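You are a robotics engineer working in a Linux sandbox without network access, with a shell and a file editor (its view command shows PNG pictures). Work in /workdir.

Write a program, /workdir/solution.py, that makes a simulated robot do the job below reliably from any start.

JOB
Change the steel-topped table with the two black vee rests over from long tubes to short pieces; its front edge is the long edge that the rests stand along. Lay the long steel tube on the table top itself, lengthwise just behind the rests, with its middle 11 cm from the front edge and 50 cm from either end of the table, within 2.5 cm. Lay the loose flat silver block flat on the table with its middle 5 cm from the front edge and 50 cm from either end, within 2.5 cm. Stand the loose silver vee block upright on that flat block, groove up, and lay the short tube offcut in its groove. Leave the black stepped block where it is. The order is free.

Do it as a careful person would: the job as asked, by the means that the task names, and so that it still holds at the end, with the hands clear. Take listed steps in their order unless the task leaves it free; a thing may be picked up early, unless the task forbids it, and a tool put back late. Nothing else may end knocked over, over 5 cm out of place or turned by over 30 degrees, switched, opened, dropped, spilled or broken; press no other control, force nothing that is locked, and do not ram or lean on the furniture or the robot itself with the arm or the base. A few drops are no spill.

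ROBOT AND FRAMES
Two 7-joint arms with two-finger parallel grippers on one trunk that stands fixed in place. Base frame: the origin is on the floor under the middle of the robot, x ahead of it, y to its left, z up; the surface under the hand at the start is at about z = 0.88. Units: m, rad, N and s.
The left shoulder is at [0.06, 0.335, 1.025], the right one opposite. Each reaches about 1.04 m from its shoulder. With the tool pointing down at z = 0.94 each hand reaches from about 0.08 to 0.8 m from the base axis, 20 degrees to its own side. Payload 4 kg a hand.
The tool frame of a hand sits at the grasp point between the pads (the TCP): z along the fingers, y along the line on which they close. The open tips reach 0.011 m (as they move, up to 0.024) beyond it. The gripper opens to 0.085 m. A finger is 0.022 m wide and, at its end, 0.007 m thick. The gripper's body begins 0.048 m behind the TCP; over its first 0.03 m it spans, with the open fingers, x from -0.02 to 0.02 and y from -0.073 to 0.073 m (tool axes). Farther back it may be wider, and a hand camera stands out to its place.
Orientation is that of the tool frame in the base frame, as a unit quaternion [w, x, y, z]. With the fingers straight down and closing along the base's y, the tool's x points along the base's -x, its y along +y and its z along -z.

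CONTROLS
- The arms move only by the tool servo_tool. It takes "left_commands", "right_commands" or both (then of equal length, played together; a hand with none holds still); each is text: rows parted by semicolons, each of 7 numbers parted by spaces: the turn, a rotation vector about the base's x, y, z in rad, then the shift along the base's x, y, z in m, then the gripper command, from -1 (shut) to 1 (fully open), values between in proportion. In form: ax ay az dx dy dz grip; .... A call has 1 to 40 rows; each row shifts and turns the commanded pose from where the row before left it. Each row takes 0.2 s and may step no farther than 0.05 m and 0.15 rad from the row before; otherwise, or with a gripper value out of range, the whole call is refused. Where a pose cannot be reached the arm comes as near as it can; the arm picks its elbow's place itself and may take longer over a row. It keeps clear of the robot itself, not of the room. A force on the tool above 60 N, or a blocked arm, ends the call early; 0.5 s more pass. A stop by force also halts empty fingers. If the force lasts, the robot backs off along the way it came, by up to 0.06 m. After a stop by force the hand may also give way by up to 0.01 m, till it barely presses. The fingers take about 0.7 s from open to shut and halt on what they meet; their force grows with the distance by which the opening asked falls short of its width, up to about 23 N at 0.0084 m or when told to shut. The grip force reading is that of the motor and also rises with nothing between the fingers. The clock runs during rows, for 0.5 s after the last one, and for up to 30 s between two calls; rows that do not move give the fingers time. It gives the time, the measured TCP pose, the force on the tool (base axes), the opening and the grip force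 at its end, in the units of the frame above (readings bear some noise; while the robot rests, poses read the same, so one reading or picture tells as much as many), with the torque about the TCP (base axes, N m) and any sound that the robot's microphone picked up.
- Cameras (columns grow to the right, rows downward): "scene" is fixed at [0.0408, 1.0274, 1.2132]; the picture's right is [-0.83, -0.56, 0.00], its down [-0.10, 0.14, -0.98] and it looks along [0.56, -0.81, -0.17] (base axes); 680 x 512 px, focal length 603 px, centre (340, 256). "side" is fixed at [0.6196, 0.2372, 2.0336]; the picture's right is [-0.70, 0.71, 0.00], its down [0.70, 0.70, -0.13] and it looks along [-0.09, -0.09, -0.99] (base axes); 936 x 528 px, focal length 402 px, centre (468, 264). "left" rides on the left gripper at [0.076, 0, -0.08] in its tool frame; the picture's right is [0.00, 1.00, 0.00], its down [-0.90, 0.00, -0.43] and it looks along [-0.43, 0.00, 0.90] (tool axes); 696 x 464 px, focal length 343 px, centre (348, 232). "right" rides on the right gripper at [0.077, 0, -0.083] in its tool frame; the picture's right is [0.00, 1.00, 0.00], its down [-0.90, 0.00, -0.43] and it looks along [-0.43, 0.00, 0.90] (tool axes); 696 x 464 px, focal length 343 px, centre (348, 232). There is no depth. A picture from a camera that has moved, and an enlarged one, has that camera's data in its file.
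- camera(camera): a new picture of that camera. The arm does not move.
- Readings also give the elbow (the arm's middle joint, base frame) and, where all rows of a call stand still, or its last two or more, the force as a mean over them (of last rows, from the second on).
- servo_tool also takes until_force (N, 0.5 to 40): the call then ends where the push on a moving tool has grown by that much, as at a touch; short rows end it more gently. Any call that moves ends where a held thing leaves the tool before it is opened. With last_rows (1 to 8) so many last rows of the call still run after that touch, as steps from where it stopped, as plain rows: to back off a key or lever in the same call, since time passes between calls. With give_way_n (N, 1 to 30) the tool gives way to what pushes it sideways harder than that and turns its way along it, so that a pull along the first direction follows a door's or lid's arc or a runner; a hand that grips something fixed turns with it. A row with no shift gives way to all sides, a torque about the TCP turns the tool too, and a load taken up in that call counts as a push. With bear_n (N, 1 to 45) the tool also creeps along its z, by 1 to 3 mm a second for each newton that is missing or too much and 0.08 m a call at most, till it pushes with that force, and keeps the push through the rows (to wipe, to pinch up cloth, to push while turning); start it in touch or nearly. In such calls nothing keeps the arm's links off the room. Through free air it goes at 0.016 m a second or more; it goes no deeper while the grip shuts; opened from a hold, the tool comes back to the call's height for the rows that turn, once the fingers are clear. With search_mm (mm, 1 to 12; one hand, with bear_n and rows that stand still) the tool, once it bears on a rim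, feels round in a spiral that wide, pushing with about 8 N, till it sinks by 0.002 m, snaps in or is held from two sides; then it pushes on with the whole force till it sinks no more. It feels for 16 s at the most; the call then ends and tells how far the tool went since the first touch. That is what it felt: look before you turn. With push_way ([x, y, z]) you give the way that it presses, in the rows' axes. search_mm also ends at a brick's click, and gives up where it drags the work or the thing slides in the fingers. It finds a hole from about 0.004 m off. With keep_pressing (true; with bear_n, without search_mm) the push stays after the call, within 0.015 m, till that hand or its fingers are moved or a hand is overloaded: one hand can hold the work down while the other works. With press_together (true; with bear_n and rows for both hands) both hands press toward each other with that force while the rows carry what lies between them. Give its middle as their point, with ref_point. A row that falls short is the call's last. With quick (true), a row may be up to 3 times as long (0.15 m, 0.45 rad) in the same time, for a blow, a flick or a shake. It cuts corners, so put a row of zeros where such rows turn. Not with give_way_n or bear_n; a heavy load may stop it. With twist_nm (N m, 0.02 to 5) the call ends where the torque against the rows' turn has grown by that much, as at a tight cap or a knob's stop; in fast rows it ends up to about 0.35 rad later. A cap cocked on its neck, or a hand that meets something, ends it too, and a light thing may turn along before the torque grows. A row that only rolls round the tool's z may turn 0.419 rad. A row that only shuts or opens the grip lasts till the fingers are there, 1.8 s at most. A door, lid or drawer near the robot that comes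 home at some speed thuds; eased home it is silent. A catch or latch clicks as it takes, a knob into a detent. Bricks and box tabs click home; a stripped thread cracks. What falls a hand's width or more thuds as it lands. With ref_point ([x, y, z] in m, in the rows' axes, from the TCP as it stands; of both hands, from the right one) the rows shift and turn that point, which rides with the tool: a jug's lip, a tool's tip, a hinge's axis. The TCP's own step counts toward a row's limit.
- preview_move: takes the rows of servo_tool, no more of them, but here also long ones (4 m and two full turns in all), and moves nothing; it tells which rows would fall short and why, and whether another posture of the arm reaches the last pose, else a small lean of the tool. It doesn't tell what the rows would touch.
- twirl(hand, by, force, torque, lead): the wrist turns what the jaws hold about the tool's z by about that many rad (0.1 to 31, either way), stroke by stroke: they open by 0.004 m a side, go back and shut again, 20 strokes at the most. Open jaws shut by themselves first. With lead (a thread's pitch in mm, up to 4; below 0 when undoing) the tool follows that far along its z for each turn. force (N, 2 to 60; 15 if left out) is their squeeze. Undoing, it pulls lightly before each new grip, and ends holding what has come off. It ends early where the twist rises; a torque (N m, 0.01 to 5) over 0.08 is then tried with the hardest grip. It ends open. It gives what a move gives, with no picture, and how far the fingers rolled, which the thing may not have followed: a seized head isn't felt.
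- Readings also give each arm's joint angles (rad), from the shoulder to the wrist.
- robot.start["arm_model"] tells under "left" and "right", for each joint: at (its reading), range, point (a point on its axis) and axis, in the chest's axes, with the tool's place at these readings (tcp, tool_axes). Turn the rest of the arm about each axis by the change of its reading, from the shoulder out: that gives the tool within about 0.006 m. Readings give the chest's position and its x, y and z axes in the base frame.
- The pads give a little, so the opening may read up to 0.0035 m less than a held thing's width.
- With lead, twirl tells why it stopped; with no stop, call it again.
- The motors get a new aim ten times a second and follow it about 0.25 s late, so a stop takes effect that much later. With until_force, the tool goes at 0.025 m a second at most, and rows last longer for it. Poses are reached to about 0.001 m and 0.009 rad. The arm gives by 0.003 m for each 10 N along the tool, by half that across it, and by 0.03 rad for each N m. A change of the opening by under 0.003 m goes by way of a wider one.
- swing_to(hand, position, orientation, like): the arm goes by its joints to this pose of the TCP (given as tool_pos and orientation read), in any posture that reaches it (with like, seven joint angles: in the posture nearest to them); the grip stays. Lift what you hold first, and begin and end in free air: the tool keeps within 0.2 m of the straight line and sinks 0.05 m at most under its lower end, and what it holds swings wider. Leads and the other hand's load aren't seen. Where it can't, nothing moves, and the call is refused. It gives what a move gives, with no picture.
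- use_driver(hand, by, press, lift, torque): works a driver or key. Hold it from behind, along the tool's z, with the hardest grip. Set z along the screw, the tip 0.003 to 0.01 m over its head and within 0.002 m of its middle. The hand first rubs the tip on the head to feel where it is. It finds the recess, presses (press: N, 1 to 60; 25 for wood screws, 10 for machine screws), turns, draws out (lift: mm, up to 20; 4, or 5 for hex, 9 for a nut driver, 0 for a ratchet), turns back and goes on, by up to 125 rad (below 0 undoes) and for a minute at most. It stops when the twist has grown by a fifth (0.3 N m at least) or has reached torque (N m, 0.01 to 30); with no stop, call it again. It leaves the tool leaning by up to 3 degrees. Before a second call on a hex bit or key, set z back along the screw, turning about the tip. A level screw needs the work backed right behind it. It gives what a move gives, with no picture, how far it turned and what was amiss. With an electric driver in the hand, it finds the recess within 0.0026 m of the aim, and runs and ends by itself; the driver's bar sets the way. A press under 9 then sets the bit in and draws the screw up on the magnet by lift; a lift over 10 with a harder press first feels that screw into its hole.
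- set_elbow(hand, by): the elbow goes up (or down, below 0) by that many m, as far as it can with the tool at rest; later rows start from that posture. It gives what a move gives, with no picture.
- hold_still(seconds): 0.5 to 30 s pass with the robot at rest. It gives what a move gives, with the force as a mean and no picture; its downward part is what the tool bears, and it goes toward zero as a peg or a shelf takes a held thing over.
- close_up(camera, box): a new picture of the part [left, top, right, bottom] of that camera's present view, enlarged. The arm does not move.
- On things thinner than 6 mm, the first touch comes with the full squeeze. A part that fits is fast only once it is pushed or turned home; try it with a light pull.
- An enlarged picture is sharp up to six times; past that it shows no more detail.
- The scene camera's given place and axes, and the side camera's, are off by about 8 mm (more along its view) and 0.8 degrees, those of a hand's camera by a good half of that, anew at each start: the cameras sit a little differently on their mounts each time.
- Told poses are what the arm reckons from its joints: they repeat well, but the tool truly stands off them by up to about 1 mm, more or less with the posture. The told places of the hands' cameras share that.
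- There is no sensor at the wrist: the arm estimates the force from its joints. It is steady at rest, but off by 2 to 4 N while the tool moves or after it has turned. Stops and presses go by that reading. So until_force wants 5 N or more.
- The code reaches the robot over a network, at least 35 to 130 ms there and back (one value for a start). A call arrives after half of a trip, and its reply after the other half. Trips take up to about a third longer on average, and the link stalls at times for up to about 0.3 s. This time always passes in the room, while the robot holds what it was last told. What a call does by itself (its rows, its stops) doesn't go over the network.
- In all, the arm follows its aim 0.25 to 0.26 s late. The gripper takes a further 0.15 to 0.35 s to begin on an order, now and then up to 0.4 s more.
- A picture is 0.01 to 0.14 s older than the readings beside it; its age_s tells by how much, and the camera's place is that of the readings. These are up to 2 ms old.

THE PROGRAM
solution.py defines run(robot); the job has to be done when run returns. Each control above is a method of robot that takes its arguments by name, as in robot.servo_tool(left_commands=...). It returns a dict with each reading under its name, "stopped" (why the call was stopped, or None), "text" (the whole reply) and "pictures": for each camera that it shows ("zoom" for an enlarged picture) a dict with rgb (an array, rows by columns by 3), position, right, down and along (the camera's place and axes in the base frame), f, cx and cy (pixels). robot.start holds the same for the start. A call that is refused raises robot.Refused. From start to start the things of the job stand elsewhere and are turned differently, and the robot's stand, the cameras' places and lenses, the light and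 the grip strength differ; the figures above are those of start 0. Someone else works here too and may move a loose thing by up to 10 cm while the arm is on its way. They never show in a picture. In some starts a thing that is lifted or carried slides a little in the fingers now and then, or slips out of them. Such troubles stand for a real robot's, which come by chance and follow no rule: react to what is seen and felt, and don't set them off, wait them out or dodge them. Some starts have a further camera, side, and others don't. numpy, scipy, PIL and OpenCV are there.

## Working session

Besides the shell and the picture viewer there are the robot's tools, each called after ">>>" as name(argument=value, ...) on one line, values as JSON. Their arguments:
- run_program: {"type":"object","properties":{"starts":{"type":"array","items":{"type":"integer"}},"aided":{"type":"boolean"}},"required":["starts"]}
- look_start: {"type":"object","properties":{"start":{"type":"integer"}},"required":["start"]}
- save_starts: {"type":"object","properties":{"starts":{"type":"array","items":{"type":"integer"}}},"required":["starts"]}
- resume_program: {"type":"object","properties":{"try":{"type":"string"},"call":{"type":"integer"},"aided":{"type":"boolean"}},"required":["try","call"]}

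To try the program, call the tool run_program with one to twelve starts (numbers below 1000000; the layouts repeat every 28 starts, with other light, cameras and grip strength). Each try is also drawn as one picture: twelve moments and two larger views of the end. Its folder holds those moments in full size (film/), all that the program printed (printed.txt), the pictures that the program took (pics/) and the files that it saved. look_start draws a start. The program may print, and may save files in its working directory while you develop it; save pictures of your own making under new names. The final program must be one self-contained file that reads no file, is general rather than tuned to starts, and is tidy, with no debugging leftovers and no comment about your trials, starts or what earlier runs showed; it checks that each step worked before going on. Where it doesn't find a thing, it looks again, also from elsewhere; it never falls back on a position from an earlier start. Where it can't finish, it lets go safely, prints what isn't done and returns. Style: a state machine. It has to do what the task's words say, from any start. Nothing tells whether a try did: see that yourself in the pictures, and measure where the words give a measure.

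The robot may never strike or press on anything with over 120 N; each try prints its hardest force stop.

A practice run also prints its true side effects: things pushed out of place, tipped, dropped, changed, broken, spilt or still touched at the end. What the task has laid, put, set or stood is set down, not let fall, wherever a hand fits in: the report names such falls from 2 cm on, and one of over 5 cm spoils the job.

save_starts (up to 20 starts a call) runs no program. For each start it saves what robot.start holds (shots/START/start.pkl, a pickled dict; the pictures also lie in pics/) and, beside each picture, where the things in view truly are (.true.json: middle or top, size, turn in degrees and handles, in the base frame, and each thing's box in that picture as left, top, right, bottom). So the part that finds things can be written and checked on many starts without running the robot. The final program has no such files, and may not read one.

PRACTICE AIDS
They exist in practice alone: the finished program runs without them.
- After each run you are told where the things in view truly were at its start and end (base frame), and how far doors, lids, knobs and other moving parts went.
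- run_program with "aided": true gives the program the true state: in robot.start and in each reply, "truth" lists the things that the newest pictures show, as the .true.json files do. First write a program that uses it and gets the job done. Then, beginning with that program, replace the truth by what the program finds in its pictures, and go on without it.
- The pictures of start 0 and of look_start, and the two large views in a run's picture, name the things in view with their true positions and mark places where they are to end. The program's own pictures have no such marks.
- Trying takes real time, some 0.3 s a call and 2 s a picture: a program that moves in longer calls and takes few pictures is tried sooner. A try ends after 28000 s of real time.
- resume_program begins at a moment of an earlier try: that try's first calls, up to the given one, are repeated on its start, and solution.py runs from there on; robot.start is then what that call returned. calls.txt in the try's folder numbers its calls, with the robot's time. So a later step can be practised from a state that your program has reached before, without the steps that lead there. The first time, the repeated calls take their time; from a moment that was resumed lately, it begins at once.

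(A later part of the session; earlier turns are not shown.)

```bash
cd /workdir && cat src/f_job.py
```

```text
# ---------------------------------------------------------------------------- the job

TUBE_GOAL_Y, BLOCK_GOAL_Y = 0.11, 0.05
# A slide rail ends 11 cm from the edge, so the tube reaches the table top only against the rests.
TUBE_LANE_Y = REST_Y + REST_HALF_WIDTH + TUBE_RADIUS
ORDER = (TUBE, FLAT, VEE, OFFCUT)
RESTS_ON = {VEE: FLAT, OFFCUT: VEE}
SEAT = {VEE: FLAT.half[2] + VEE.half[2], OFFCUT: GROOVE_SEAT}
STRIP = (-0.5, 0.5, 0.0, 0.16)
SURE, DOUBTFUL = 0.57, 0.42  # shares of an outline that lie on edges
MAX_GRASPS, MAX_SEARCHES, MAX_STEPS = 7, 10, 300


class State(Enum):
    ORIENT = auto()
    SURVEY = auto()
    CHOOSE = auto()
    SEARCH = auto()
    APPROACH = auto()
    GRIP = auto()
    CARRY = auto()
    SET_DOWN = auto()
    RELEASE = auto()
    CHECK = auto()
    INSPECT = auto()
    WITHDRAW = auto()
    END = auto()


class Stuck(Exception):
    """The job cannot go on."""


def note(*words):
    pass


class Changeover:
    """Each state is the method of its name, which returns the next state."""

    def __init__(self, robot):
        self.robot = robot
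        self.arms = [Arm(robot, side) for side in ("left", "right")]
        self.table = None
        self.poses = {}  # of the parts whose place is known
        self.last_seen = {}
        self.given_up = set()
        self.grasp_counts = dict.fromkeys(ORDER, 0)
        self.search_counts = dict.fromkeys(ORDER, 0)
        self.part = self.goals = self.plan = None
        self.parking = self.second_look = False

    def run(self):
        state = State.ORIENT
        for step in itertools.count():
            if state is State.END:
                break
            try:
                if step == MAX_STEPS:
                    raise Stuck("too many steps")
                note("STATE", state.name, self.part and self.part.name)
                state = getattr(self, state.name.lower())()
            except (Stuck, self.robot.Refused) as reason:
                print(f"Stopped in {state.name}: {reason}")
                state = State.END if state is State.WITHDRAW else State.WITHDRAW
        left = [part.name for part in ORDER if not self.is_placed(part)]
        print("Not in place: " + ", ".join(left) if left else "The table is changed over.")

    # ------------------------------------------------------------------ what is known

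    def obstacles(self, *but):
        return [Solid(FIXTURES, self.table)] + [
            part.solid(pose) for part, pose in self.poses.items() if part not in but]

    def solids(self, *but):
        return self.obstacles(*but) + [Solid(TABLE_TOP, self.table)]

    def remember(self, part, pose):
        note("seen", part, pose)
        self.poses[part], self.last_seen[part] = pose, pose.p

    def seat(self, part):
        return self.poses[RESTS_ON[part]].shifted(SEAT[part] * Z)

    def is_placed(self, part):
        if part not in self.poses:
            return False
        pose = self.table.inv() @ self.poses[part]
        if part is TUBE:
            return (length(pose.p[:2] - (0, TUBE_GOAL_Y)) < 0.022
                    and pose.p[2] < TUBE_RADIUS + 0.005 and abs(pose.R[0, 0]) > 0.999)
        if part is FLAT:
            return (length(pose.p[:2] - (0, BLOCK_GOAL_Y)) < 0.02
                    and pose.p[2] < FLAT.half[2] + 0.004 and abs(pose.R[2, 2]) > 0.998)
        if not self.is_placed(RESTS_ON[part]):
            return False
        pose = self.seat(part).inv() @ self.poses[part]
        if part is VEE:
            return length(pose.p[:2]) < 0.009 and abs(pose.p[2]) < 0.004 and pose.R[2, 2] > 0.998
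        return abs(pose.p[0]) < 0.011 and length(pose.p[1:]) < 0.005 and abs(pose.R[0, 0]) > 0.99

    def goal_poses(self, part):
        """(pose, cost) of each way in which the part may lie at the end."""
        quarters = [Pose(turn(angle * DEG * Z)) for angle in (0, 90, 180, 270)]
        if part is TUBE:
            return [(self.table @ Pose(p=(x, TUBE_LANE_Y, TUBE_RADIUS)), 100 * abs(x))
                    for x in (0, -0.006, 0.006, -0.012, 0.012)]
        if part is FLAT:
            return [(self.table @ Pose(side, (0, BLOCK_GOAL_Y - y, FLAT.half[2])) @ quarter, 60 * y)
                    for y in (0, 0.004, 0.009, 0.012) for side in (UPRIGHT, OVERTURNED)
                    for quarter in quarters]
        if part is VEE:  # with the groove crosswise, an offcut that is lost cannot roll off the edge
            poses = [self.seat(part) @ quarter for quarter in quarters]
            return [(pose, 0.5 * abs(pose.R[:, 0] @ self.table.R[:, 0])) for pose in poses]
        return [(self.seat(part) @ half @ Pose(turn(roll * DEG * X)), 0)
                for half in quarters[::2] for roll in range(0, 360, 30)]

    def parking_poses(self, part):
        """Free places on the front strip, for a part that is in the way or must be turned over."""
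        goals = []
        for x, (axes, _), yaw in itertools.product(
                (0.11, -0.11, 0.37, -0.37, 0.45), part.stances[:3], range(0, 360, 45)):
            pose = self.table @ Pose(turn(yaw * DEG * Z) @ axes, (x, 0.043, part.drop(axes)))
            goals.append((pose, length(pose.p - self.poses[part].p) + 4 * (axes is not UPRIGHT)))
        return goals

    def under(self, part):
        return [] if self.parking or part not in RESTS_ON else list(ORDER[1:ORDER.index(part)])

    def near(self, part, pose, room):
        """The other parts that are closer than `room` to the part at this pose."""
        return [other for other, place in self.poses.items()
                if other is not part and other not in self.under(part)
                and min(other.solid(place).distance(pose(part.points)),
                        part.solid(pose).distance(place(other.points))) < room]

    def load_of(self, part):
        """The parts that lie on this one."""
        pose = self.poses[part]
        return [other for other in ORDER[1:] if other in self.poses and other is not part
                and self.poses[other].p[2] > pose.p[2] + 0.015
                and length((self.poses[other].p - pose.p)[:2]) < 0.04]

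    # ------------------------------------------------------------------ looking and moving

    def travel(self, target):
        """Take the empty hand through free air; says whether it arrived."""
        arm, solids = self.arm, self.solids()
        start, points = arm.pose, hand_points(FULL_OPENING)
        room = min(0.02, *(clearance(pose(points), solids) - 0.002 for pose in (start, target)))
        for back in (0, 0.04, 0.08, 0.13, 0.2):
            way = [pose @ Pose(p=-back * Z) for pose in (start, target) if back] + [target]
            if clear_way(arm, [start] + way, points, solids, room) and arm.can_follow(way):
                arm.asked_opening = FULL_OPENING
                return arm.follow(way) is None and length(arm.pose.p - target.p) < 0.005
        note("no way to", target)
        return False

    def views_of(self, target, count, skip=0):
        views = []
        for pose in itertools.islice(viewpoints(self.arm, target, self.solids()), skip, skip + 8):
            if self.travel(pose):
                views.append(self.arm.look())
            if len(views) == count:
                break
        return views

    def confirm(self, part, views, expected):
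        """Sighting of a part on the level and close to the place where it is expected."""
        solids = self.obstacles(part)
        if part is TUBE:
            freedom = np.kron(np.eye(2), self.table.R.T)[[0, 1, 2, 4, 5]] * 0.002
            return refine_part(part, views, expected, solids, freedom, (0.006, 0.004, 0.003, 0.002))
        steps = np.arange(-0.018, 0.0181, 0.0015)
        guess = ranked(best_shift(views, part.outline, expected.nudged(np.r_[0, 0, 0, yaw * Z]),
                                  lattice(steps, steps, [0]), 3)
                       for yaw in np.arange(-12, 13, 4) * DEG)[0]
        return max((refine_part(part, views, pose, solids) for pose in (expected, guess)),
                   key=lambda s: s.quality - 5 * length(s.pose.p - expected.p))

    def accept(self, part, sighting, quality=SURE):
        note("sighting", part, sighting.pose, round(sighting.quality, 2), round(sighting.seen, 1))
        good = sighting.quality > quality and sighting.seen > (0.2 if part is TUBE else 0.6)
        if good:
            self.remember(part, sighting.pose)
        return good

    def locate(self, part, views, area, stances):
        """Look for a part all over an area of the table; says whether it was found."""
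        solids = self.obstacles(part)
        if part is TUBE:
            sightings = search_tube(views, self.table, solids)
        else:
            sightings = search_part(part, views, self.table, area, stances, solids)
        return bool(sightings) and self.accept(part, sightings[0])

    def holds(self):
        return abs(self.arm.opening - self.plan.grasp.width) < 0.005

    def lower(self, target, force):
        """Go to the target until something pushes back; returns the distance that is left."""
        for _ in range(3):
            before = self.arm.pose.p
            stopped = self.arm.follow([target], speed=0.02, until_force=force)
            if not stopped or length(self.arm.pose.p - before) < 0.002:
                break
            if self.arm.reading[self.arm.side + "_wrist_force"][2] > 4:
                break
        return length(self.arm.pose.p - target.p)

    # ------------------------------------------------------------------ states

    def orient(self):
        """Find the table, choose the arm that reaches all of its front, and park the other."""
        views = [View(self.robot.start["pictures"][arm.side], arm.pose, arm.opening)
                 for arm in self.arms]
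        for view in views:
            view.correct(Pose(p=find_camera_shift([view])[0]))
        table, quality = find_table(views)
        note("table", round(quality, 2))
        if quality < 0.3:
            raise Stuck("the table is not in sight")
        self.table = table
        ends = table([(-0.5, 0, 0), (0.5, 0, 0)])
        self.arm, idle = sorted(self.arms, key=lambda arm: length(ends - arm.shoulder).max())
        side, height = np.sign(idle.shoulder[1]), table.p[2] + 0.33
        idle.follow([at_height(idle.pose, height)])
        home = Pose(hand_axes(-side * 50 * DEG), idle.shoulder + (0.18, 0.21 * side, 0))
        idle.swing(at_height(home, height))
        self.arm.swing(next(viewpoints(self.arm, table((0, REST_Y, 0.03)), self.solids(), 0.24)))
        return State.SURVEY

    def survey(self):
        """Picture the whole front strip; measure the camera's mounting, the table and the parts."""
        views = [self.arm.look()]
        for x, count in ((0.39, 3), (-0.39, 3), (0, 1)):
            views += self.views_of(self.table((x, REST_Y, 0.01)), count, skip=int(x == 0))
        shift, pad_quality = find_camera_shift(views[:4])
        for view in views:
            view.correct(Pose(p=shift))
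        self.table, self.arm.mount_error, quality = refine_table(views, self.table, shift)
        note("table", self.table.p, round(quality, 2), "pads", round(pad_quality, 2), shift)
        if min(quality, pad_quality) < 0.5:
            raise Stuck("the table cannot be measured")
        for view in views:
            view.correct(self.arm.mount_error)
        for part in (TUBE, FLAT, VEE, STEPPED, OFFCUT):
            self.locate(part, views, STRIP, part.stances[:1])
        return State.CHOOSE

    def choose(self):
        """Pick the next part to move, clearing away first what lies on it or in its place."""
        self.parking = False
        for self.part in ORDER:
            if self.part not in self.poses and self.part not in self.given_up:
                return State.SEARCH
        part = next((part for part in ORDER if not self.is_placed(part)), None)
        if part is None:
            return State.INSPECT
        if part in self.given_up:
            raise Stuck(f"the {part.name} cannot be found")
        goals = self.goal_poses(part)
        self.goals = [goal for goal in goals if not self.near(part, goal[0], 0.005)]
        in_the_way = self.load_of(part)
        if not self.goals:
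            in_the_way += [p for p in self.near(part, goals[0][0], 0.005) if p in ORDER[1:]]
        while in_the_way:
            part, self.parking = in_the_way[0], True
            in_the_way = self.load_of(part)
        self.part = part
        return State.APPROACH

    def search(self):
        """Look for a lost part where it was last, then along the whole strip."""
        part = self.part
        self.search_counts[part] += 1
        last = self.table.inv()(self.last_seen[part])[0] if part in self.last_seen else 0
        spots = [np.clip(last, -0.39, 0.39)]
        spots += sorted((-0.39, -0.13, 0.13, 0.39), key=lambda x: abs(x - last))
        views = []
        for x in spots if self.search_counts[part] <= MAX_SEARCHES else ():
            views = views[-6:] + self.views_of(self.table((x, 0.07, 0.01)), 3)
            area = (max(x - 0.17, STRIP[0]), min(x + 0.17, STRIP[1]), *STRIP[2:])
            if self.locate(part, views, area, part.stances):
                return State.CHOOSE
        self.given_up.add(part)
        return State.CHOOSE

    def approach(self):
        """Plan the move, go above the part, and see that it still lies where it did."""
        arm, part = self.arm, self.part
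        if self.grasp_counts[part] >= MAX_GRASPS:
            raise Stuck(f"the {part.name} does not get to its place")
        for self.plan in itertools.islice(self.candidate_plans(), 12):
            plan = self.plan
            pick, place = plan.start @ plan.grasp.hold, plan.goal @ plan.grasp.hold
            note("plan", part, plan.goal, "pick", pick, plan.grasp.width, plan.grasp.opening)
            whole = [hover(pick), pick] + plan.way + [place]
            if arm.can_follow(whole) and self.travel(hover(pick)):
                break
        else:
            raise Stuck(f"the hand finds no way to move the {part.name}")
        sighting = self.confirm(part, [arm.look()], plan.start)
        if not self.accept(part, sighting, DOUBTFUL if self.second_look else SURE):
            del self.poses[part]
            self.second_look = True
            return State.CHOOSE
        self.second_look = False
        change = plan.start.twist_to(sighting.pose)
        if length(change[:3]) > 0.005 or length(change[3:]) > 5 * DEG:
            return State.CHOOSE
        if part is TUBE:  # a close view corrects the way across; it does not show the ends
            across = (change[:3] @ self.table.R[:, 1]) * self.table.R[:, 1]
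            self.remember(part, plan.start.shifted(across))
            plan.goal = plan.goal.shifted(across)
        plan.start = self.poses[part]
        return State.GRIP

    def candidate_plans(self):
        part, start = self.part, self.poses[self.part]
        for self.parking in (True,) if self.parking else (False, True):
            goals, under = self.goals, self.under(part)
            if self.parking:
                goals = [goal for goal in self.parking_poses(part)
                         if part is not TUBE and not self.near(part, goal[0], 0.008)]
            supports = [Solid(TABLE_TOP, self.table)] + [p.solid(self.poses[p]) for p in under]
            yield from plans(self.arm, part, start, goals, self.table,
                             self.obstacles(part, *under), supports)

    def grip(self):
        """Go down around the part and close; the opening must then be the part's width."""
        arm, plan = self.arm, self.plan
        self.grasp_counts[plan.part] += 1
        pick = plan.start @ plan.grasp.hold
        arm.set_fingers(plan.grasp.opening)
        arm.follow([hover(pick)])
        if self.lower(pick, 12) > 0.004:
            note("blocked on the way in")
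            return State.RELEASE
        arm.set_fingers(0)
        return State.CARRY if self.holds() else State.RELEASE

    def carry(self):
        """Lift the part and take it to just above its place."""
        arm, plan = self.arm, self.plan
        stopped = arm.follow([at_height(arm.pose, plan.way[0].p[2])] + plan.way[1:], speed=0.13)
        self.last_seen[plan.part] = arm.pose(plan.grasp.hold.inv().p)
        del self.poses[plan.part]
        note("carry", stopped)
        return State.SET_DOWN if self.holds() else State.RELEASE

    def set_down(self):
        """See how the part sits in the fingers, and lower it until it bears on its seat."""
        arm, plan = self.arm, self.plan
        if plan.part is not TUBE:
            sighting = find_in_hand(plan.part, arm.look(), arm.pose @ plan.grasp.hold.inv())
            note("in hand", plan.part, sighting.pose, round(sighting.quality, 2),
                 plan.grasp.hold.inv().twist_to(arm.pose.inv() @ sighting.pose))
            if sighting.quality > SURE:
                plan.grasp.hold = sighting.pose.inv() @ arm.pose
        place = plan.goal @ plan.grasp.hold
        if plan.part is TUBE:
            self.lower(place.shifted(0.022 * Z + 0.003 * self.table.R[:, 1]), 20)
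            self.lower(place.shifted(0.012 * Z), 20)
        else:
            arm.follow([place.shifted(0.02 * Z)], speed=0.08)
        left = self.lower(place.shifted(-0.0015 * Z), 25 if plan.part is TUBE else 12)
        note("left", left)
        return State.RELEASE

    def release(self):
        """Open just enough, and back out along the fingers."""
        arm, plan = self.arm, self.plan
        if arm.asked_opening == 0:
            if self.holds():
                self.remember(plan.part, plan.goal)
            arm.set_fingers(min(max(plan.grasp.loose, arm.opening + 0.005), FULL_OPENING))
        arm.follow([hover(arm.pose)], speed=0.1)
        return State.CHECK

    def check(self):
        """See where the part has ended up."""
        part = self.part
        self.arm.set_fingers(FULL_OPENING)
        expected = self.poses.pop(part, None)
        if expected:
            if self.under(part):
                expected = at_height(expected, self.seat(part).p[2])
            views = self.views_of(expected.p, 2) if part is TUBE else [self.arm.look()]
            if not self.accept(part, self.confirm(part, views, expected)):
                views += self.views_of(expected.p, 2)
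                self.accept(part, self.confirm(part, views, expected))
        return State.CHOOSE

    def inspect(self):
        """Measure the finished set-up once more from a distance."""
        views = self.views_of(self.poses[FLAT].p, 3)
        for part in ORDER:
            self.accept(part, self.confirm(part, views, self.poses[part]), DOUBTFUL) or self.poses.pop(part)
        return State.WITHDRAW if all(map(self.is_placed, ORDER)) else State.CHOOSE

    def withdraw(self):
        """Leave with an empty hand, clear of everything."""
        return State.END


def run(robot):
    Changeover(robot).run()
```

```bash
cd /workdir && ls runs runs/007_start0 runs/007_start0/film; cut -c1-210 runs/007_start0/log.txt | grep -v "^  pic"
```

```text
runs:
003_start0
004_start0
005_start1
005_start5
006_start11
006_start14
006_start19
006_start2
006_start22
006_start24
006_start7
006_start9
007_start0

runs/007_start0:
calls.txt
film
film.png
log.txt
pics
pics.pkl
printed.txt
solution.py

runs/007_start0/film:
00_0s.png
01_17s.png
02_30s.png
03_68s.png
04_80s.png
05_92s.png
06_111s.png
07_126s.png
08_143s.png
09_160s.png
10_184s.png
11_200s.png
STATE ORIENT None
table 0.72
  #1 servo 4.4 [ 105.3 -138.4  295.5] F [-0.2, -1.8, 0.3] w 0.0853 0.1 [-0.1  0.1 -0.4  1.3  0.   1.7  2.8] 
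  #2 swing 8.2 [ 105.2 -138.3  295.5] F [-0.1, -1.4, -0.5] w 0.0853 0.1 [-0.1  0.1 -0.4  1.3  0.   1.7  2.8] 
  #3 swing 17.1 [ 19.6  23.2 266. ] F [-4.3, -0.8, 2.7] w 0.0853 0.1 [ 0.3  0.4  0.1  1.  -0.   1.5  0. ] 
STATE SURVEY None
  #6 servo 20.7 [373.9 -11.9 200.6] F [-3.7, 0.9, 1.4] w 0.0853 0.1 [ 0.8  0.2 -0.3  1.6  0.1  1.2 -0.1] 
  #9 servo 22.8 [477.4  39.5 209.7] F [-3.5, -0.3, 1.5] w 0.0853 0.0 [ 1.   0.5 -0.3  1.   0.1  1.6 -0.3] 
  #12 servo 25.3 [302.1  79.9 209.8] F [-5.0, -1.3, 2.7] w 0.0853 0.0 [ 0.7  0.5 -0.3  1.   0.1  1.6  0.1] 
  #15 servo 30.3 [-305.9   -3.9  184.4] F [-5.7, -2.7, 2.6] w 0.0853 0.0 [-0.1  0.8  0.1  0.6 -0.1  1.4  0. ] 
  #18 servo 32.5 [-227.9   50.3  163.9] F [-3.9, -0.4, 2.3] w 0.0853 0.1 [ 0.1  0.6  0.1  1.2  0.   0.9 -0.1] 
  #21 servo 35.0 [-337.4  -92.9  162.5] F [-4.6, -2.5, 2.7] w 0.0853 0.1 [-0.3  0.6  0.   1.1 -0.1  0.9  0.2] 
  #24 servo 38.2 [-79.4  17.4 210.1] F [-4.9, -0.3, 1.1] w 0.0853 0.2 [ 0.1  0.7 -0.   0.7  0.   1.7  0.2] 
table [0.5659 0.2124 0.88  ] 0.78 pads 0.96 [-0.003  -0.0027 -0.0143]
sighting long tube [ 0.3 60.1 38.5] yaw -0.0 tilt 0 0.85 3.8 TRUE [ 0.2 59.8 39. ] 0.0 0
sighting flat block [-375.8   81.2   12.5] yaw 82.2 tilt 0 0.84 3.0 TRUE [-376.   81.   12.] 82.0 0
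sighting vee block [372.1  81.1  22.5] yaw 130.1 tilt 0 0.8 3.8 TRUE [372.1  80.9  22. ] 130.0 0
sighting stepped block [-458.8   50.2   25. ] yaw 0.1 tilt 0 0.74 3.0 TRUE [-459.4   49.9   25. ] 90.0 0
sighting tube offcut [462.1  43.2  12.5] yaw 161.6 tilt 0 0.77 3.8 TRUE [462.6  42.7  12. ] 162.0 0
STATE CHOOSE None
STATE APPROACH long tube
plan long tube [ 0.  97.5 12.5] yaw -0.0 tilt 0 pick [ 0.3 60.1 52.6] yaw 180.0 tilt 0 0.025 0.047
  #28 servo 71.5 [  0.5  60.5 122.6] F [-4.7, 0.1, 2.3] w 0.0853 0.2 [ 0.4  0.7  0.2  1.  -0.1  1.4 -1. ] 
sighting long tube [ 0.3 60.2 36.1] yaw -0.0 tilt 0 0.9 0.4 TRUE [ 0.2 59.8 39. ] 0.0 0
STATE GRIP long tube
  #30 servo 73.2 [  0.5  60.5 122.8] F [-5.0, -0.5, 2.9] w 0.0471 0.0 [ 0.4  0.7  0.2  1.  -0.1  1.4 -1. ] 
  #31 servo 74.2 [  0.5  60.4 122.8] F [-5.2, -0.6, 1.7] w 0.0471 0.0 [ 0.4  0.7  0.2  1.  -0.1  1.4 -1. ] 
  #32 servo 78.9 [ 0.3 59.9 53.2] F [0.9, -0.7, 1.0] w 0.0471 0.1 [ 0.4  0.7  0.2  1.2 -0.1  1.2 -1. ] 
  #33 servo 80.3 [ 0.3 60.  53.3] F [1.7, -0.2, 0.8] w 0.0248 22.5 [ 0.4  0.7  0.2  1.2 -0.1  1.2 -1. ] 
STATE CARRY long tube
  #34 servo 82.8 [  0.6 101.5  58.5] F [1.0, -0.4, -8.4] w 0.0248 22.5 [ 0.4  0.8  0.2  1.  -0.1  1.3 -1. ] 
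carry None
STATE SET_DOWN long tube
  #35 servo 84.6 [ -0.1 100.9  48.5] F [0.0, 0.4, -8.3] w 0.0248 23.3 [ 0.4  0.8  0.2  1.  -0.1  1.3 -1. ] 
  #36 servo 86.3 [-0.4 98.  38.4] F [1.3, 0.1, -7.4] w 0.0248 23.3 [ 0.4  0.8  0.2  1.1 -0.1  1.3 -1. ] 
  #37 servo 88.2 [ 0.3 97.6 27.1] F [-1.5, 1.0, -3.4] w 0.0248 22.7 [ 0.4  0.8  0.2  1.1 -0.1  1.3 -1. ] 
left 0.002035445349539346
STATE RELEASE long tube
  #38 servo 90.0 [ 0.2 97.7 27.2] F [-0.1, 0.1, -0.7] w 0.0316 0.0 [ 0.4  0.8  0.2  1.1 -0.1  1.3 -1. ] 
  #39 servo 92.0 [ 0.2 97.1 95.9] F [-0.9, -0.2, -1.3] w 0.0316 0.0 [ 0.4  0.8  0.2  0.9 -0.1  1.4 -1. ] 
STATE CHECK long tube
  #40 servo 93.5 [ 0.3 97.2 95.8] F [-0.7, -0.4, -1.4] w 0.0853 0.2 [ 0.4  0.8  0.2  0.9 -0.1  1.4 -1. ] 
  #42 servo 97.2 [ 33.1  31.  202.2] F [-1.3, -0.2, -1.6] w 0.0853 0.1 [ 0.3  0.4 -0.1  1.2  0.   1.3 -0. ] 
  #45 servo 99.4 [-81.   56.9 211.7] F [-3.4, -0.2, 0.0] w 0.0853 0.0 [ 0.2  0.8 -0.   0.4  0.   1.9  0.2] 
sighting long tube [ 2.8 97.5  8.2] yaw -0.0 tilt 0 0.78 1.6 TRUE [ 0.2 97.9 12. ] 0.0 0
STATE CHOOSE long tube
STATE APPROACH flat block
plan flat block [ 0.  50.  12.5] yaw -0.0 tilt 0 pick [-372.7   80.8   21.7] yaw 172.2 tilt 38 0.075 0.0853
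no way to [-319.5   73.5   91.7] yaw 172.2 tilt 38
plan flat block [ 0.  50.  12.5] yaw -0.0 tilt 0 pick [-371.9   80.7   23.7] yaw 172.2 tilt 38 0.075 0.0853
no way to [-318.7   73.4   93.7] yaw 172.2 tilt 38
plan flat block [ 0.  50.  12.5] yaw -0.0 tilt 0 pick [-367.2   80.    21.6] yaw 172.2 tilt 30 0.075 0.0853
  #51 servo 104.1 [-326.8   74.6   92.2] F [-0.7, -0.7, -0.9] w 0.0853 0.0 [ 0.1  1.   0.3  0.6  0.1  1.1 -0.7] 
sighting flat block [-375.9   80.7   12.5] yaw 82.0 tilt 0 0.86 1.0 TRUE [-376.   81.   12.] 82.0 0
STATE GRIP flat block
  #53 servo 105.5 [-328.1   73.5   91.5] F [0.6, 0.3, -2.3] w 0.0853 0.0 [ 0.1  1.   0.3  0.6  0.1  1.1 -0.7] 
  #54 servo 110.9 [-367.7   79.9   21.5] F [-1.5, -0.5, 1.4] w 0.0853 0.0 [ 0.1  1.2  0.3  0.5  0.1  1.1 -0.7] 
  #55 servo 112.5 [-367.4   79.7   21.6] F [-3.0, -0.7, 1.9] w 0.0753 22.8 [ 0.1  1.2  0.3  0.5  0.1  1.1 -0.7] 
STATE CARRY flat block
  #56 servo 118.3 [-0.  41.2 47.7] F [-2.3, 1.1, -6.5] w 0.0747 22.4 [-0.3  0.5 -0.6  1.8 -0.   0.4  0.7] 
carry None
STATE SET_DOWN flat block
in hand flat block [-0.  48.  39.1] yaw 0.1 tilt 5 0.95 [-0.0013  0.     -0.0012  0.     -0.0928 -0.    ] TRUE [-0.5 49.1 38. ] 0.0 0
  #58 servo 119.7 [ 0.  42.2 40.2] F [-1.7, -1.7, -6.8] w 0.0747 23.1 [-0.4  0.6 -0.7  1.9 -0.1  0.3  0.8] 
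  #59 servo 122.1 [-0.2 42.8 23.3] F [-1.5, -1.5, 3.6] w 0.0747 22.9 [-0.4  0.6 -0.7  1.9 -0.   0.2  0.8] 
left 0.004400398011678311
STATE RELEASE flat block
  #60 servo 124.1 [-0.3 41.9 23.7] F [-1.3, 1.0, -0.2] w 0.0815 0.1 [-0.4  0.6 -0.7  1.9 -0.   0.2  0.8] 
  #61 servo 126.2 [ 0.1 -7.1 89. ] F [0.9, -1.0, -0.9] w 0.0815 0.1 [-0.7  0.5 -0.9  1.9 -0.1  0.4  0.8] 
STATE CHECK flat block
  #62 servo 127.5 [ 0.1 -7.1 89. ] F [1.0, -0.5, -1.4] w 0.0853 0.0 [-0.7  0.5 -0.9  1.9 -0.1  0.4  0.8] 
sighting flat block [-0.7 49.1 12.5] yaw -0.4 tilt 0 0.94 1.0 TRUE [-0.5 49.1 12. ] 0.0 0
STATE CHOOSE flat block
STATE APPROACH vee block
plan vee block [-0.7 49.1 47.5] yaw 89.6 tilt 0 pick [371.6  80.7  30.1] yaw 40.1 tilt 30 0.055 0.077
  #66 servo 135.5 [341.3  54.8 100.2] F [-0.5, 2.5, -1.3] w 0.0853 0.0 [-0.   0.5 -1.   1.8  0.1  0.7  0.8] 
sighting vee block [371.9  80.5  22.5] yaw 130.3 tilt 0 0.8 1.0 TRUE [372.1  80.9  22. ] 130.0 0
STATE GRIP vee block
  #68 servo 137.1 [341.   54.6 100. ] F [-0.6, 1.0, -1.2] w 0.0772 0.0 [-0.   0.5 -1.   1.8  0.1  0.7  0.8] 
  #69 servo 138.0 [340.7  53.8  99.8] F [-0.4, 0.4, -0.6] w 0.0772 0.0 [-0.   0.5 -1.   1.8  0.1  0.7  0.8] 
  #70 servo 143.3 [371.2  81.4  30.3] F [1.2, 1.8, 0.3] w 0.0772 0.0 [ 0.2  0.6 -0.8  1.8  0.2  0.5  0.7] 
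  #71 servo 145.2 [370.9  81.2  30.6] F [-0.1, 1.3, 0.9] w 0.0549 22.7 [ 0.2  0.6 -0.8  1.8  0.2  0.5  0.7] 
STATE CARRY vee block
  #72 servo 150.8 [-1.2 48.6 85.5] F [1.0, -1.0, -8.5] w 0.0549 22.5 [-0.2  1.1 -1.   0.7  0.4  1.8  1.9] 
carry None
STATE SET_DOWN vee block
in hand vee block [-0.5 48.6 78.7] yaw 89.5 tilt 1 0.86 [ 0.0004  0.     -0.0006 -0.      0.0157  0.    ] TRUE [ 0.2 48.4 78. ] 90.0 1
  #74 servo 152.2 [-1.5 49.6 75.1] F [1.0, -0.2, -8.9] w 0.0549 22.3 [-0.2  1.1 -1.   0.8  0.4  1.7  1.9] 
  #75 servo 154.6 [-0.7 49.4 55.6] F [1.1, 1.0, 2.0] w 0.0549 23.0 [-0.2  1.1 -1.   0.8  0.4  1.7  1.9] 
left 0.0028128289194309453
STATE RELEASE vee block
  #76 servo 157.2 [-0.7 49.4 55.7] F [1.0, -1.1, -0.8] w 0.0617 0.1 [-0.2  1.1 -1.   0.8  0.4  1.7  1.9] 
  #77 servo 159.3 [-40.4  49.3 122.1] F [0.3, 0.0, -1.0] w 0.0617 0.0 [-0.1  1.1 -1.   0.4  0.4  2.   2. ] 
STATE CHECK vee block
  #78 servo 160.5 [-40.3  49.2 122.2] F [1.1, -0.1, -0.4] w 0.0853 0.1 [-0.1  1.1 -1.   0.4  0.4  2.   2. ] 
sighting vee block [-0.6 48.9 47.5] yaw 89.6 tilt 0 0.88 1.0 TRUE [ 0.2 48.4 47. ] 90.0 0
STATE CHOOSE vee block
STATE APPROACH tube offcut
plan tube offcut [-0.6 48.9 67.7] yaw -90.4 tilt 30 pick [460.   37.1  28. ] yaw 71.6 tilt 23 0.052 0.074
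  #82 servo 168.2 [451.3   9.6  98.2] F [-0.1, 1.0, 1.3] w 0.0853 0.1 [ 0.9  0.3 -0.3  1.9  0.2  0.6 -0.2] 
sighting tube offcut [462.5  42.6  12.5] yaw 161.3 tilt 0 0.9 1.0 TRUE [462.6  42.7  12. ] 162.0 0
STATE GRIP tube offcut
  #84 servo 169.8 [451.    9.5  98.1] F [-0.3, 1.0, 0.8] w 0.0744 0.1 [ 0.9  0.3 -0.3  1.9  0.2  0.6 -0.2] 
  #85 servo 170.7 [451.    9.6  98.1] F [-0.7, 0.1, 0.7] w 0.0744 0.2 [ 0.9  0.3 -0.3  1.9  0.2  0.6 -0.2] 
  #86 servo 175.7 [460.5  35.4  28. ] F [-0.2, 0.7, 0.8] w 0.0744 0.0 [ 1.   0.4 -0.2  1.9  0.3  0.4 -0.3] 
  #87 servo 177.5 [460.5  35.4  28.2] F [0.0, 0.6, 0.3] w 0.0521 23.1 [ 1.   0.4 -0.2  1.9  0.3  0.4 -0.3] 
STATE CARRY tube offcut
  #88 servo 184.0 [ -3.5  49.  113.5] F [-0.7, 0.7, 0.2] w 0.0521 22.5 [ 0.3  0.7  0.2  1.  -0.2  1.5 -0.9] 
carry None
STATE SET_DOWN tube offcut
in hand tube offcut [-2.  49.  94.7] yaw -90.6 tilt 30 0.98 [ 0.0009 -0.      0.002  -0.      0.      0.    ] TRUE [-1.9 49.1 96. ] -90.0 31
  #90 servo 185.4 [ -1.2  48.7 106.9] F [-0.1, 2.1, 0.0] w 0.0521 22.5 [ 0.3  0.7  0.2  1.  -0.2  1.5 -0.9] 
  #91 servo 187.8 [-1.4 49.6 86.3] F [-1.5, -3.7, 2.9] w 0.0521 22.7 [ 0.3  0.7  0.2  1.1 -0.2  1.4 -0.9] 
left 0.0016591776142774535
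STATE RELEASE tube offcut
  #92 servo 188.9 [-2.7 48.9 84. ] F [-0.1, -0.7, 0.5] w 0.0589 0.1 [ 0.3  0.7  0.2  1.1 -0.2  1.4 -0.9] 
  #93 servo 190.9 [-11.5  50.3 155.1] F [-0.5, -1.1, 0.7] w 0.0589 0.0 [ 0.3  0.7  0.2  0.9 -0.2  1.7 -0.9] 
STATE CHECK tube offcut
  #94 servo 192.0 [-11.4  49.4 154.4] F [0.1, -0.7, 0.9] w 0.0853 0.0 [ 0.3  0.7  0.2  0.9 -0.2  1.7 -0.9] 
sighting tube offcut [ 0.6 49.6 67.7] yaw -90.6 tilt 30 0.82 1.0 TRUE [ 0.2 49.9 69. ] -90.0 30
STATE CHOOSE tube offcut
STATE INSPECT tube offcut
  #97 servo 195.7 [ 34.8 -15.7 203.3] F [0.3, -0.9, 1.1] w 0.0853 0.0 [ 0.3  0.3 -0.   1.4  0.   1.3  0. ] 
  #100 servo 197.8 [-79.8   5.7 212.1] F [-1.4, -2.4, -0.2] w 0.0853 0.1 [ 0.1  0.7  0.   0.8 -0.   1.7  0.2] 
  #103 servo 200.4 [ 78.6  92.5 212.7] F [-0.6, -1.1, 0.1] w 0.0853 0.0 [ 0.4  0.7  0.   0.8 -0.   1.7 -0.1] 
sighting long tube [-0.  97.6 11.6] yaw 0.0 tilt 0 0.81 2.0 TRUE [ 0.2 97.9 12. ] 0.0 0
sighting flat block [-1.4 49.7 12.5] yaw -0.4 tilt 0 0.67 1.8 TRUE [-0.5 49.1 12. ] 0.0 0
sighting vee block [-0.1 49.3 47.5] yaw 89.0 tilt 0 0.69 2.2 TRUE [ 0.2 48.4 47. ] 90.0 0
sighting tube offcut [-0.  49.8 67.7] yaw -90.5 tilt 30 0.85 3.0 TRUE [ 0.2 49.9 69. ] -90.0 30
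STATE WITHDRAW tube offcut
real 419.2403266429901 cpu 81.022542245
```

View /workdir/runs/007_start0/film.png

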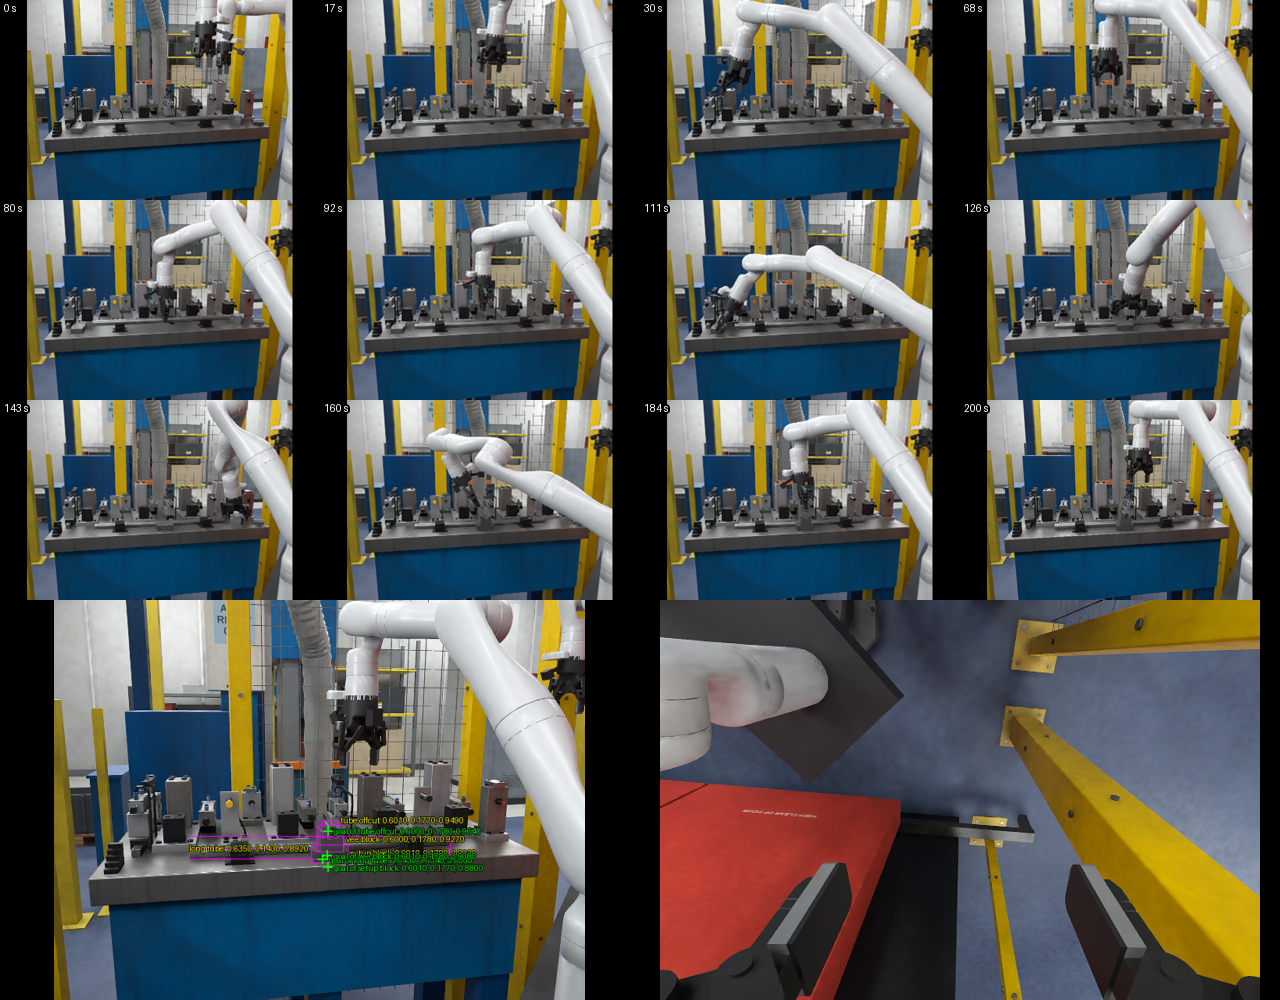

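>>> run_program(starts=[1,2,3,4,5,6,7,8,9,10,11,12], aided=true)

```text
start 1: the program ran to its end; ended at 212 s after 102 calls; force stops 0; side effects: none; picture: runs/008_start1/film.png
truly, at the start (base frame, m): long tube middle [0.608, 0.241, 0.919], turned -135.0 degrees; transfer table top [0.615, 0.233, 0.88], turned -135.0 degrees; setup block middle [0.87, 0.502, 0.892], turned -45.0 degrees; vee block middle [0.389, -0.051, 0.902], turned 12.0 degrees; tube offcut middle [0.295, -0.084, 0.892], turned -64.0 degrees
truly, at the end (base frame, m): long tube middle [0.631, 0.21, 0.892], turned -135.0 degrees; transfer table top [0.615, 0.233, 0.88], turned -135.0 degrees; setup block middle [0.601, 0.248, 0.892], turned -135.0 degrees; vee block middle [0.601, 0.248, 0.927], turned 135.0 degrees; tube offcut middle [0.601, 0.248, 0.949], turned -45.0 degrees
The table is changed over.

start 2: the program ran to its end; ended at 229 s after 118 calls; force stops 0; side effects: none; picture: runs/008_start2/film.png
truly, at the start (base frame, m): long tube middle [0.608, 0.17, 0.919], turned -135.0 degrees; transfer table top [0.615, 0.163, 0.88], turned -135.0 degrees; setup block middle [0.854, 0.456, 0.892], turned -65.0 degrees; vee block middle [0.347, -0.12, 0.902], turned -135.0 degrees; tube offcut middle [0.3, -0.081, 0.892], turned -118.0 degrees
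truly, at the end (base frame, m): long tube middle [0.635, 0.143, 0.892], turned -135.0 degrees; transfer table top [0.615, 0.163, 0.88], turned -135.0 degrees; setup block middle [0.602, 0.177, 0.892], turned -135.0 degrees; vee block middle [0.604, 0.173, 0.927], turned -45.0 degrees; tube offcut middle [0.603, 0.173, 0.949], turned -45.0 degrees
The table is changed over.

start 3: the program ran to its end; ended at 241 s after 122 calls; force stops 0; side effects: none; picture: runs/008_start3/film.png
truly, at the start (base frame, m): long tube middle [0.608, 0.17, 0.919], turned -135.0 degrees; transfer table top [0.615, 0.163, 0.88], turned -135.0 degrees; setup block middle [0.87, 0.432, 0.892], turned -45.0 degrees; vee block middle [0.347, -0.12, 0.902], turned -135.0 degrees; tube offcut middle [0.286, -0.165, 0.892], turned -135.0 degrees
truly, at the end (base frame, m): long tube middle [0.635, 0.144, 0.892], turned -135.0 degrees; transfer table top [0.615, 0.163, 0.88], turned -135.0 degrees; setup block middle [0.604, 0.176, 0.892], turned -135.0 degrees; vee block middle [0.603, 0.172, 0.927], turned -45.0 degrees; tube offcut middle [0.604, 0.172, 0.949], turned -45.0 degrees
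The table is changed over.

start 4: the program ran to its end; ended at 184 s after 99 calls; force stops 0; side effects: none; picture: runs/008_start4/film.png
truly, at the start (base frame, m): long tube middle [0.608, 0.17, 0.919], turned -135.0 degrees; transfer table top [0.615, 0.163, 0.88], turned -135.0 degrees; setup block middle [0.88, 0.444, 0.892], turned 98.0 degrees; vee block middle [0.386, -0.12, 0.902], turned -25.0 degrees; tube offcut middle [0.334, -0.051, 0.892], turned -135.0 degrees
truly, at the end (base frame, m): long tube middle [0.635, 0.143, 0.892], turned -135.0 degrees; transfer table top [0.615, 0.163, 0.88], turned -135.0 degrees; setup block middle [0.602, 0.176, 0.892], turned 45.0 degrees; vee block middle [0.603, 0.176, 0.927], turned -45.0 degrees; tube offcut middle [0.334, -0.051, 0.892], turned -135.0 degrees
Stopped in APPROACH: the hand finds no way to move the tube offcut
Not in place: tube offcut

start 5: the program ran to its end; ended at 220 s after 103 calls; force stops 0; side effects: none; picture: runs/008_start5/film.png
truly, at the start (base frame, m): long tube middle [0.608, 0.17, 0.919], turned -135.0 degrees; transfer table top [0.615, 0.163, 0.88], turned -135.0 degrees; setup block middle [0.851, 0.453, 0.892], turned 63.0 degrees; vee block middle [0.291, -0.16, 0.902], turned -162.0 degrees; tube offcut middle [0.366, -0.1, 0.892], turned -150.0 degrees
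truly, at the end (base frame, m): long tube middle [0.635, 0.143, 0.892], turned -135.0 degrees; transfer table top [0.615, 0.163, 0.88], turned -135.0 degrees; setup block middle [0.595, 0.184, 0.892], turned 45.0 degrees; vee block middle [0.597, 0.184, 0.927], turned -46.0 degrees; tube offcut middle [0.598, 0.183, 0.949], turned -46.0 degrees
The table is changed over.

start 6: the program ran to its end; ended at 166 s after 77 calls; force stops 0; side effects: none; picture: runs/008_start6/film.png
truly, at the start (base frame, m): long tube middle [0.608, 0.241, 0.919], turned -135.0 degrees; transfer table top [0.615, 0.233, 0.88], turned -135.0 degrees; setup block middle [0.854, 0.511, 0.892], turned -81.0 degrees; vee block middle [0.273, -0.064, 0.902], turned 48.0 degrees; tube offcut middle [0.334, 0.02, 0.892], turned -135.0 degrees
truly, at the end (base frame, m): long tube middle [0.635, 0.214, 0.892], turned -135.0 degrees; transfer table top [0.615, 0.233, 0.88], turned -135.0 degrees; setup block middle [0.602, 0.247, 0.892], turned -135.0 degrees; vee block middle [0.603, 0.247, 0.927], turned 135.0 degrees; tube offcut middle [0.334, 0.02, 0.892], turned -135.0 degrees
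Stopped in APPROACH: the hand finds no way to move the tube offcut
Not in place: tube offcut

start 7: the program ran to its end; ended at 211 s after 102 calls; force stops 0; side effects: none; picture: runs/008_start7/film.png
truly, at the start (base frame, m): long tube middle [0.608, 0.241, 0.919], turned -135.0 degrees; setup block middle [0.87, 0.502, 0.892], turned -45.0 degrees; vee block middle [0.331, -0.027, 0.902], turned -165.0 degrees; tube offcut middle [0.361, 0.064, 0.892], turned -137.0 degrees
truly, at the end (base frame, m): long tube middle [0.63, 0.21, 0.892], turned -135.0 degrees; transfer table top [0.615, 0.233, 0.88], turned -135.0 degrees; setup block middle [0.602, 0.248, 0.892], turned -135.0 degrees; vee block middle [0.602, 0.247, 0.927], turned -46.0 degrees; tube offcut middle [0.602, 0.247, 0.949], turned -46.0 degrees
The table is changed over.

start 8: the program ran to its end; ended at 216 s after 105 calls; force stops 0; side effects: none; picture: runs/008_start8/film.png
truly, at the start (base frame, m): long tube middle [0.608, 0.17, 0.919], turned -135.0 degrees; transfer table top [0.615, 0.163, 0.88], turned -135.0 degrees; setup block middle [0.882, 0.441, 0.892], turned 72.0 degrees; vee block middle [0.274, -0.131, 0.902], turned 40.0 degrees; tube offcut middle [0.356, -0.122, 0.892], turned 144.0 degrees
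truly, at the end (base frame, m): long tube middle [0.633, 0.142, 0.892], turned -135.0 degrees; transfer table top [0.615, 0.163, 0.88], turned -135.0 degrees; setup block middle [0.602, 0.176, 0.892], turned 45.0 degrees; vee block middle [0.602, 0.176, 0.927], turned 135.0 degrees; tube offcut middle [0.601, 0.177, 0.949], turned 135.0 degrees
The table is changed over.

start 9: the program ran to its end; ended at 216 s after 102 calls; force stops 0; side effects: none; picture: runs/008_start9/film.png
truly, at the start (base frame, m): long tube middle [0.608, 0.24, 0.919], turned -135.0 degrees; transfer table top [0.615, 0.233, 0.88], turned -135.0 degrees; setup block middle [0.87, 0.502, 0.892], turned -45.0 degrees; vee block middle [0.274, -0.041, 0.902], turned -54.0 degrees; tube offcut middle [0.375, -0.012, 0.892], turned 140.0 degrees
truly, at the end (base frame, m): long tube middle [0.632, 0.211, 0.892], turned -135.0 degrees; transfer table top [0.615, 0.233, 0.88], turned -135.0 degrees; setup block middle [0.601, 0.248, 0.892], turned -135.0 degrees; vee block middle [0.602, 0.248, 0.927], turned -45.0 degrees; tube offcut middle [0.602, 0.249, 0.949], turned 135.0 degrees
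The table is changed over.

start 10: the program ran to its end; ended at 240 s after 122 calls; force stops 0; side effects: none; picture: runs/008_start10/film.png
truly, at the start (base frame, m): long tube middle [0.608, 0.24, 0.919], turned -135.0 degrees; transfer table top [0.615, 0.233, 0.88], turned -135.0 degrees; setup block middle [0.866, 0.528, 0.892], turned 116.0 degrees; vee block middle [0.378, -0.056, 0.902], turned -155.0 degrees; tube offcut middle [0.299, -0.008, 0.892], turned 58.0 degrees
truly, at the end (base frame, m): long tube middle [0.634, 0.213, 0.892], turned -135.0 degrees; transfer table top [0.615, 0.233, 0.88], turned -135.0 degrees; setup block middle [0.601, 0.246, 0.892], turned 45.0 degrees; vee block middle [0.602, 0.246, 0.927], turned -44.0 degrees; tube offcut middle [0.602, 0.246, 0.949], turned 136.0 degrees
The table is changed over.

start 11: the program ran to its end; ended at 213 s after 103 calls; force stops 0; side effects: none; picture: runs/008_start11/film.png
truly, at the start (base frame, m): long tube middle [0.608, 0.17, 0.919], turned -135.0 degrees; transfer table top [0.615, 0.163, 0.88], turned -135.0 degrees; setup block middle [0.88, 0.419, 0.892], turned 93.0 degrees; vee block middle [0.268, -0.151, 0.902], turned -146.0 degrees; tube offcut middle [0.409, -0.127, 0.892], turned 43.0 degrees
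truly, at the end (base frame, m): long tube middle [0.635, 0.144, 0.892], turned -135.0 degrees; transfer table top [0.615, 0.163, 0.88], turned -135.0 degrees; setup block middle [0.602, 0.176, 0.892], turned 45.0 degrees; vee block middle [0.602, 0.176, 0.927], turned -45.0 degrees; tube offcut middle [0.603, 0.176, 0.949], turned 135.0 degrees
The table is changed over.

start 12: the program ran to its end; ended at 109 s after 58 calls; force stops 0; side effects: none; picture: runs/008_start12/film.png
truly, at the start (base frame, m): long tube middle [0.608, 0.17, 0.919], turned -135.0 degrees; transfer table top [0.615, 0.163, 0.88], turned -135.0 degrees; setup block middle [0.882, 0.436, 0.892], turned 131.0 degrees; vee block middle [0.303, -0.151, 0.902], turned 36.0 degrees; tube offcut middle [0.334, -0.051, 0.892], turned -135.0 degrees
truly, at the end (base frame, m): long tube middle [0.635, 0.143, 0.892], turned -135.0 degrees; transfer table top [0.615, 0.163, 0.88], turned -135.0 degrees; setup block middle [0.882, 0.436, 0.892], turned 131.0 degrees; vee block middle [0.303, -0.151, 0.902], turned 36.0 degrees; tube offcut middle [0.334, -0.051, 0.892], turned -135.0 degrees
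Stopped in APPROACH: the hand finds no way to move the flat block
Not in place: flat block, vee block, tube offcut
```

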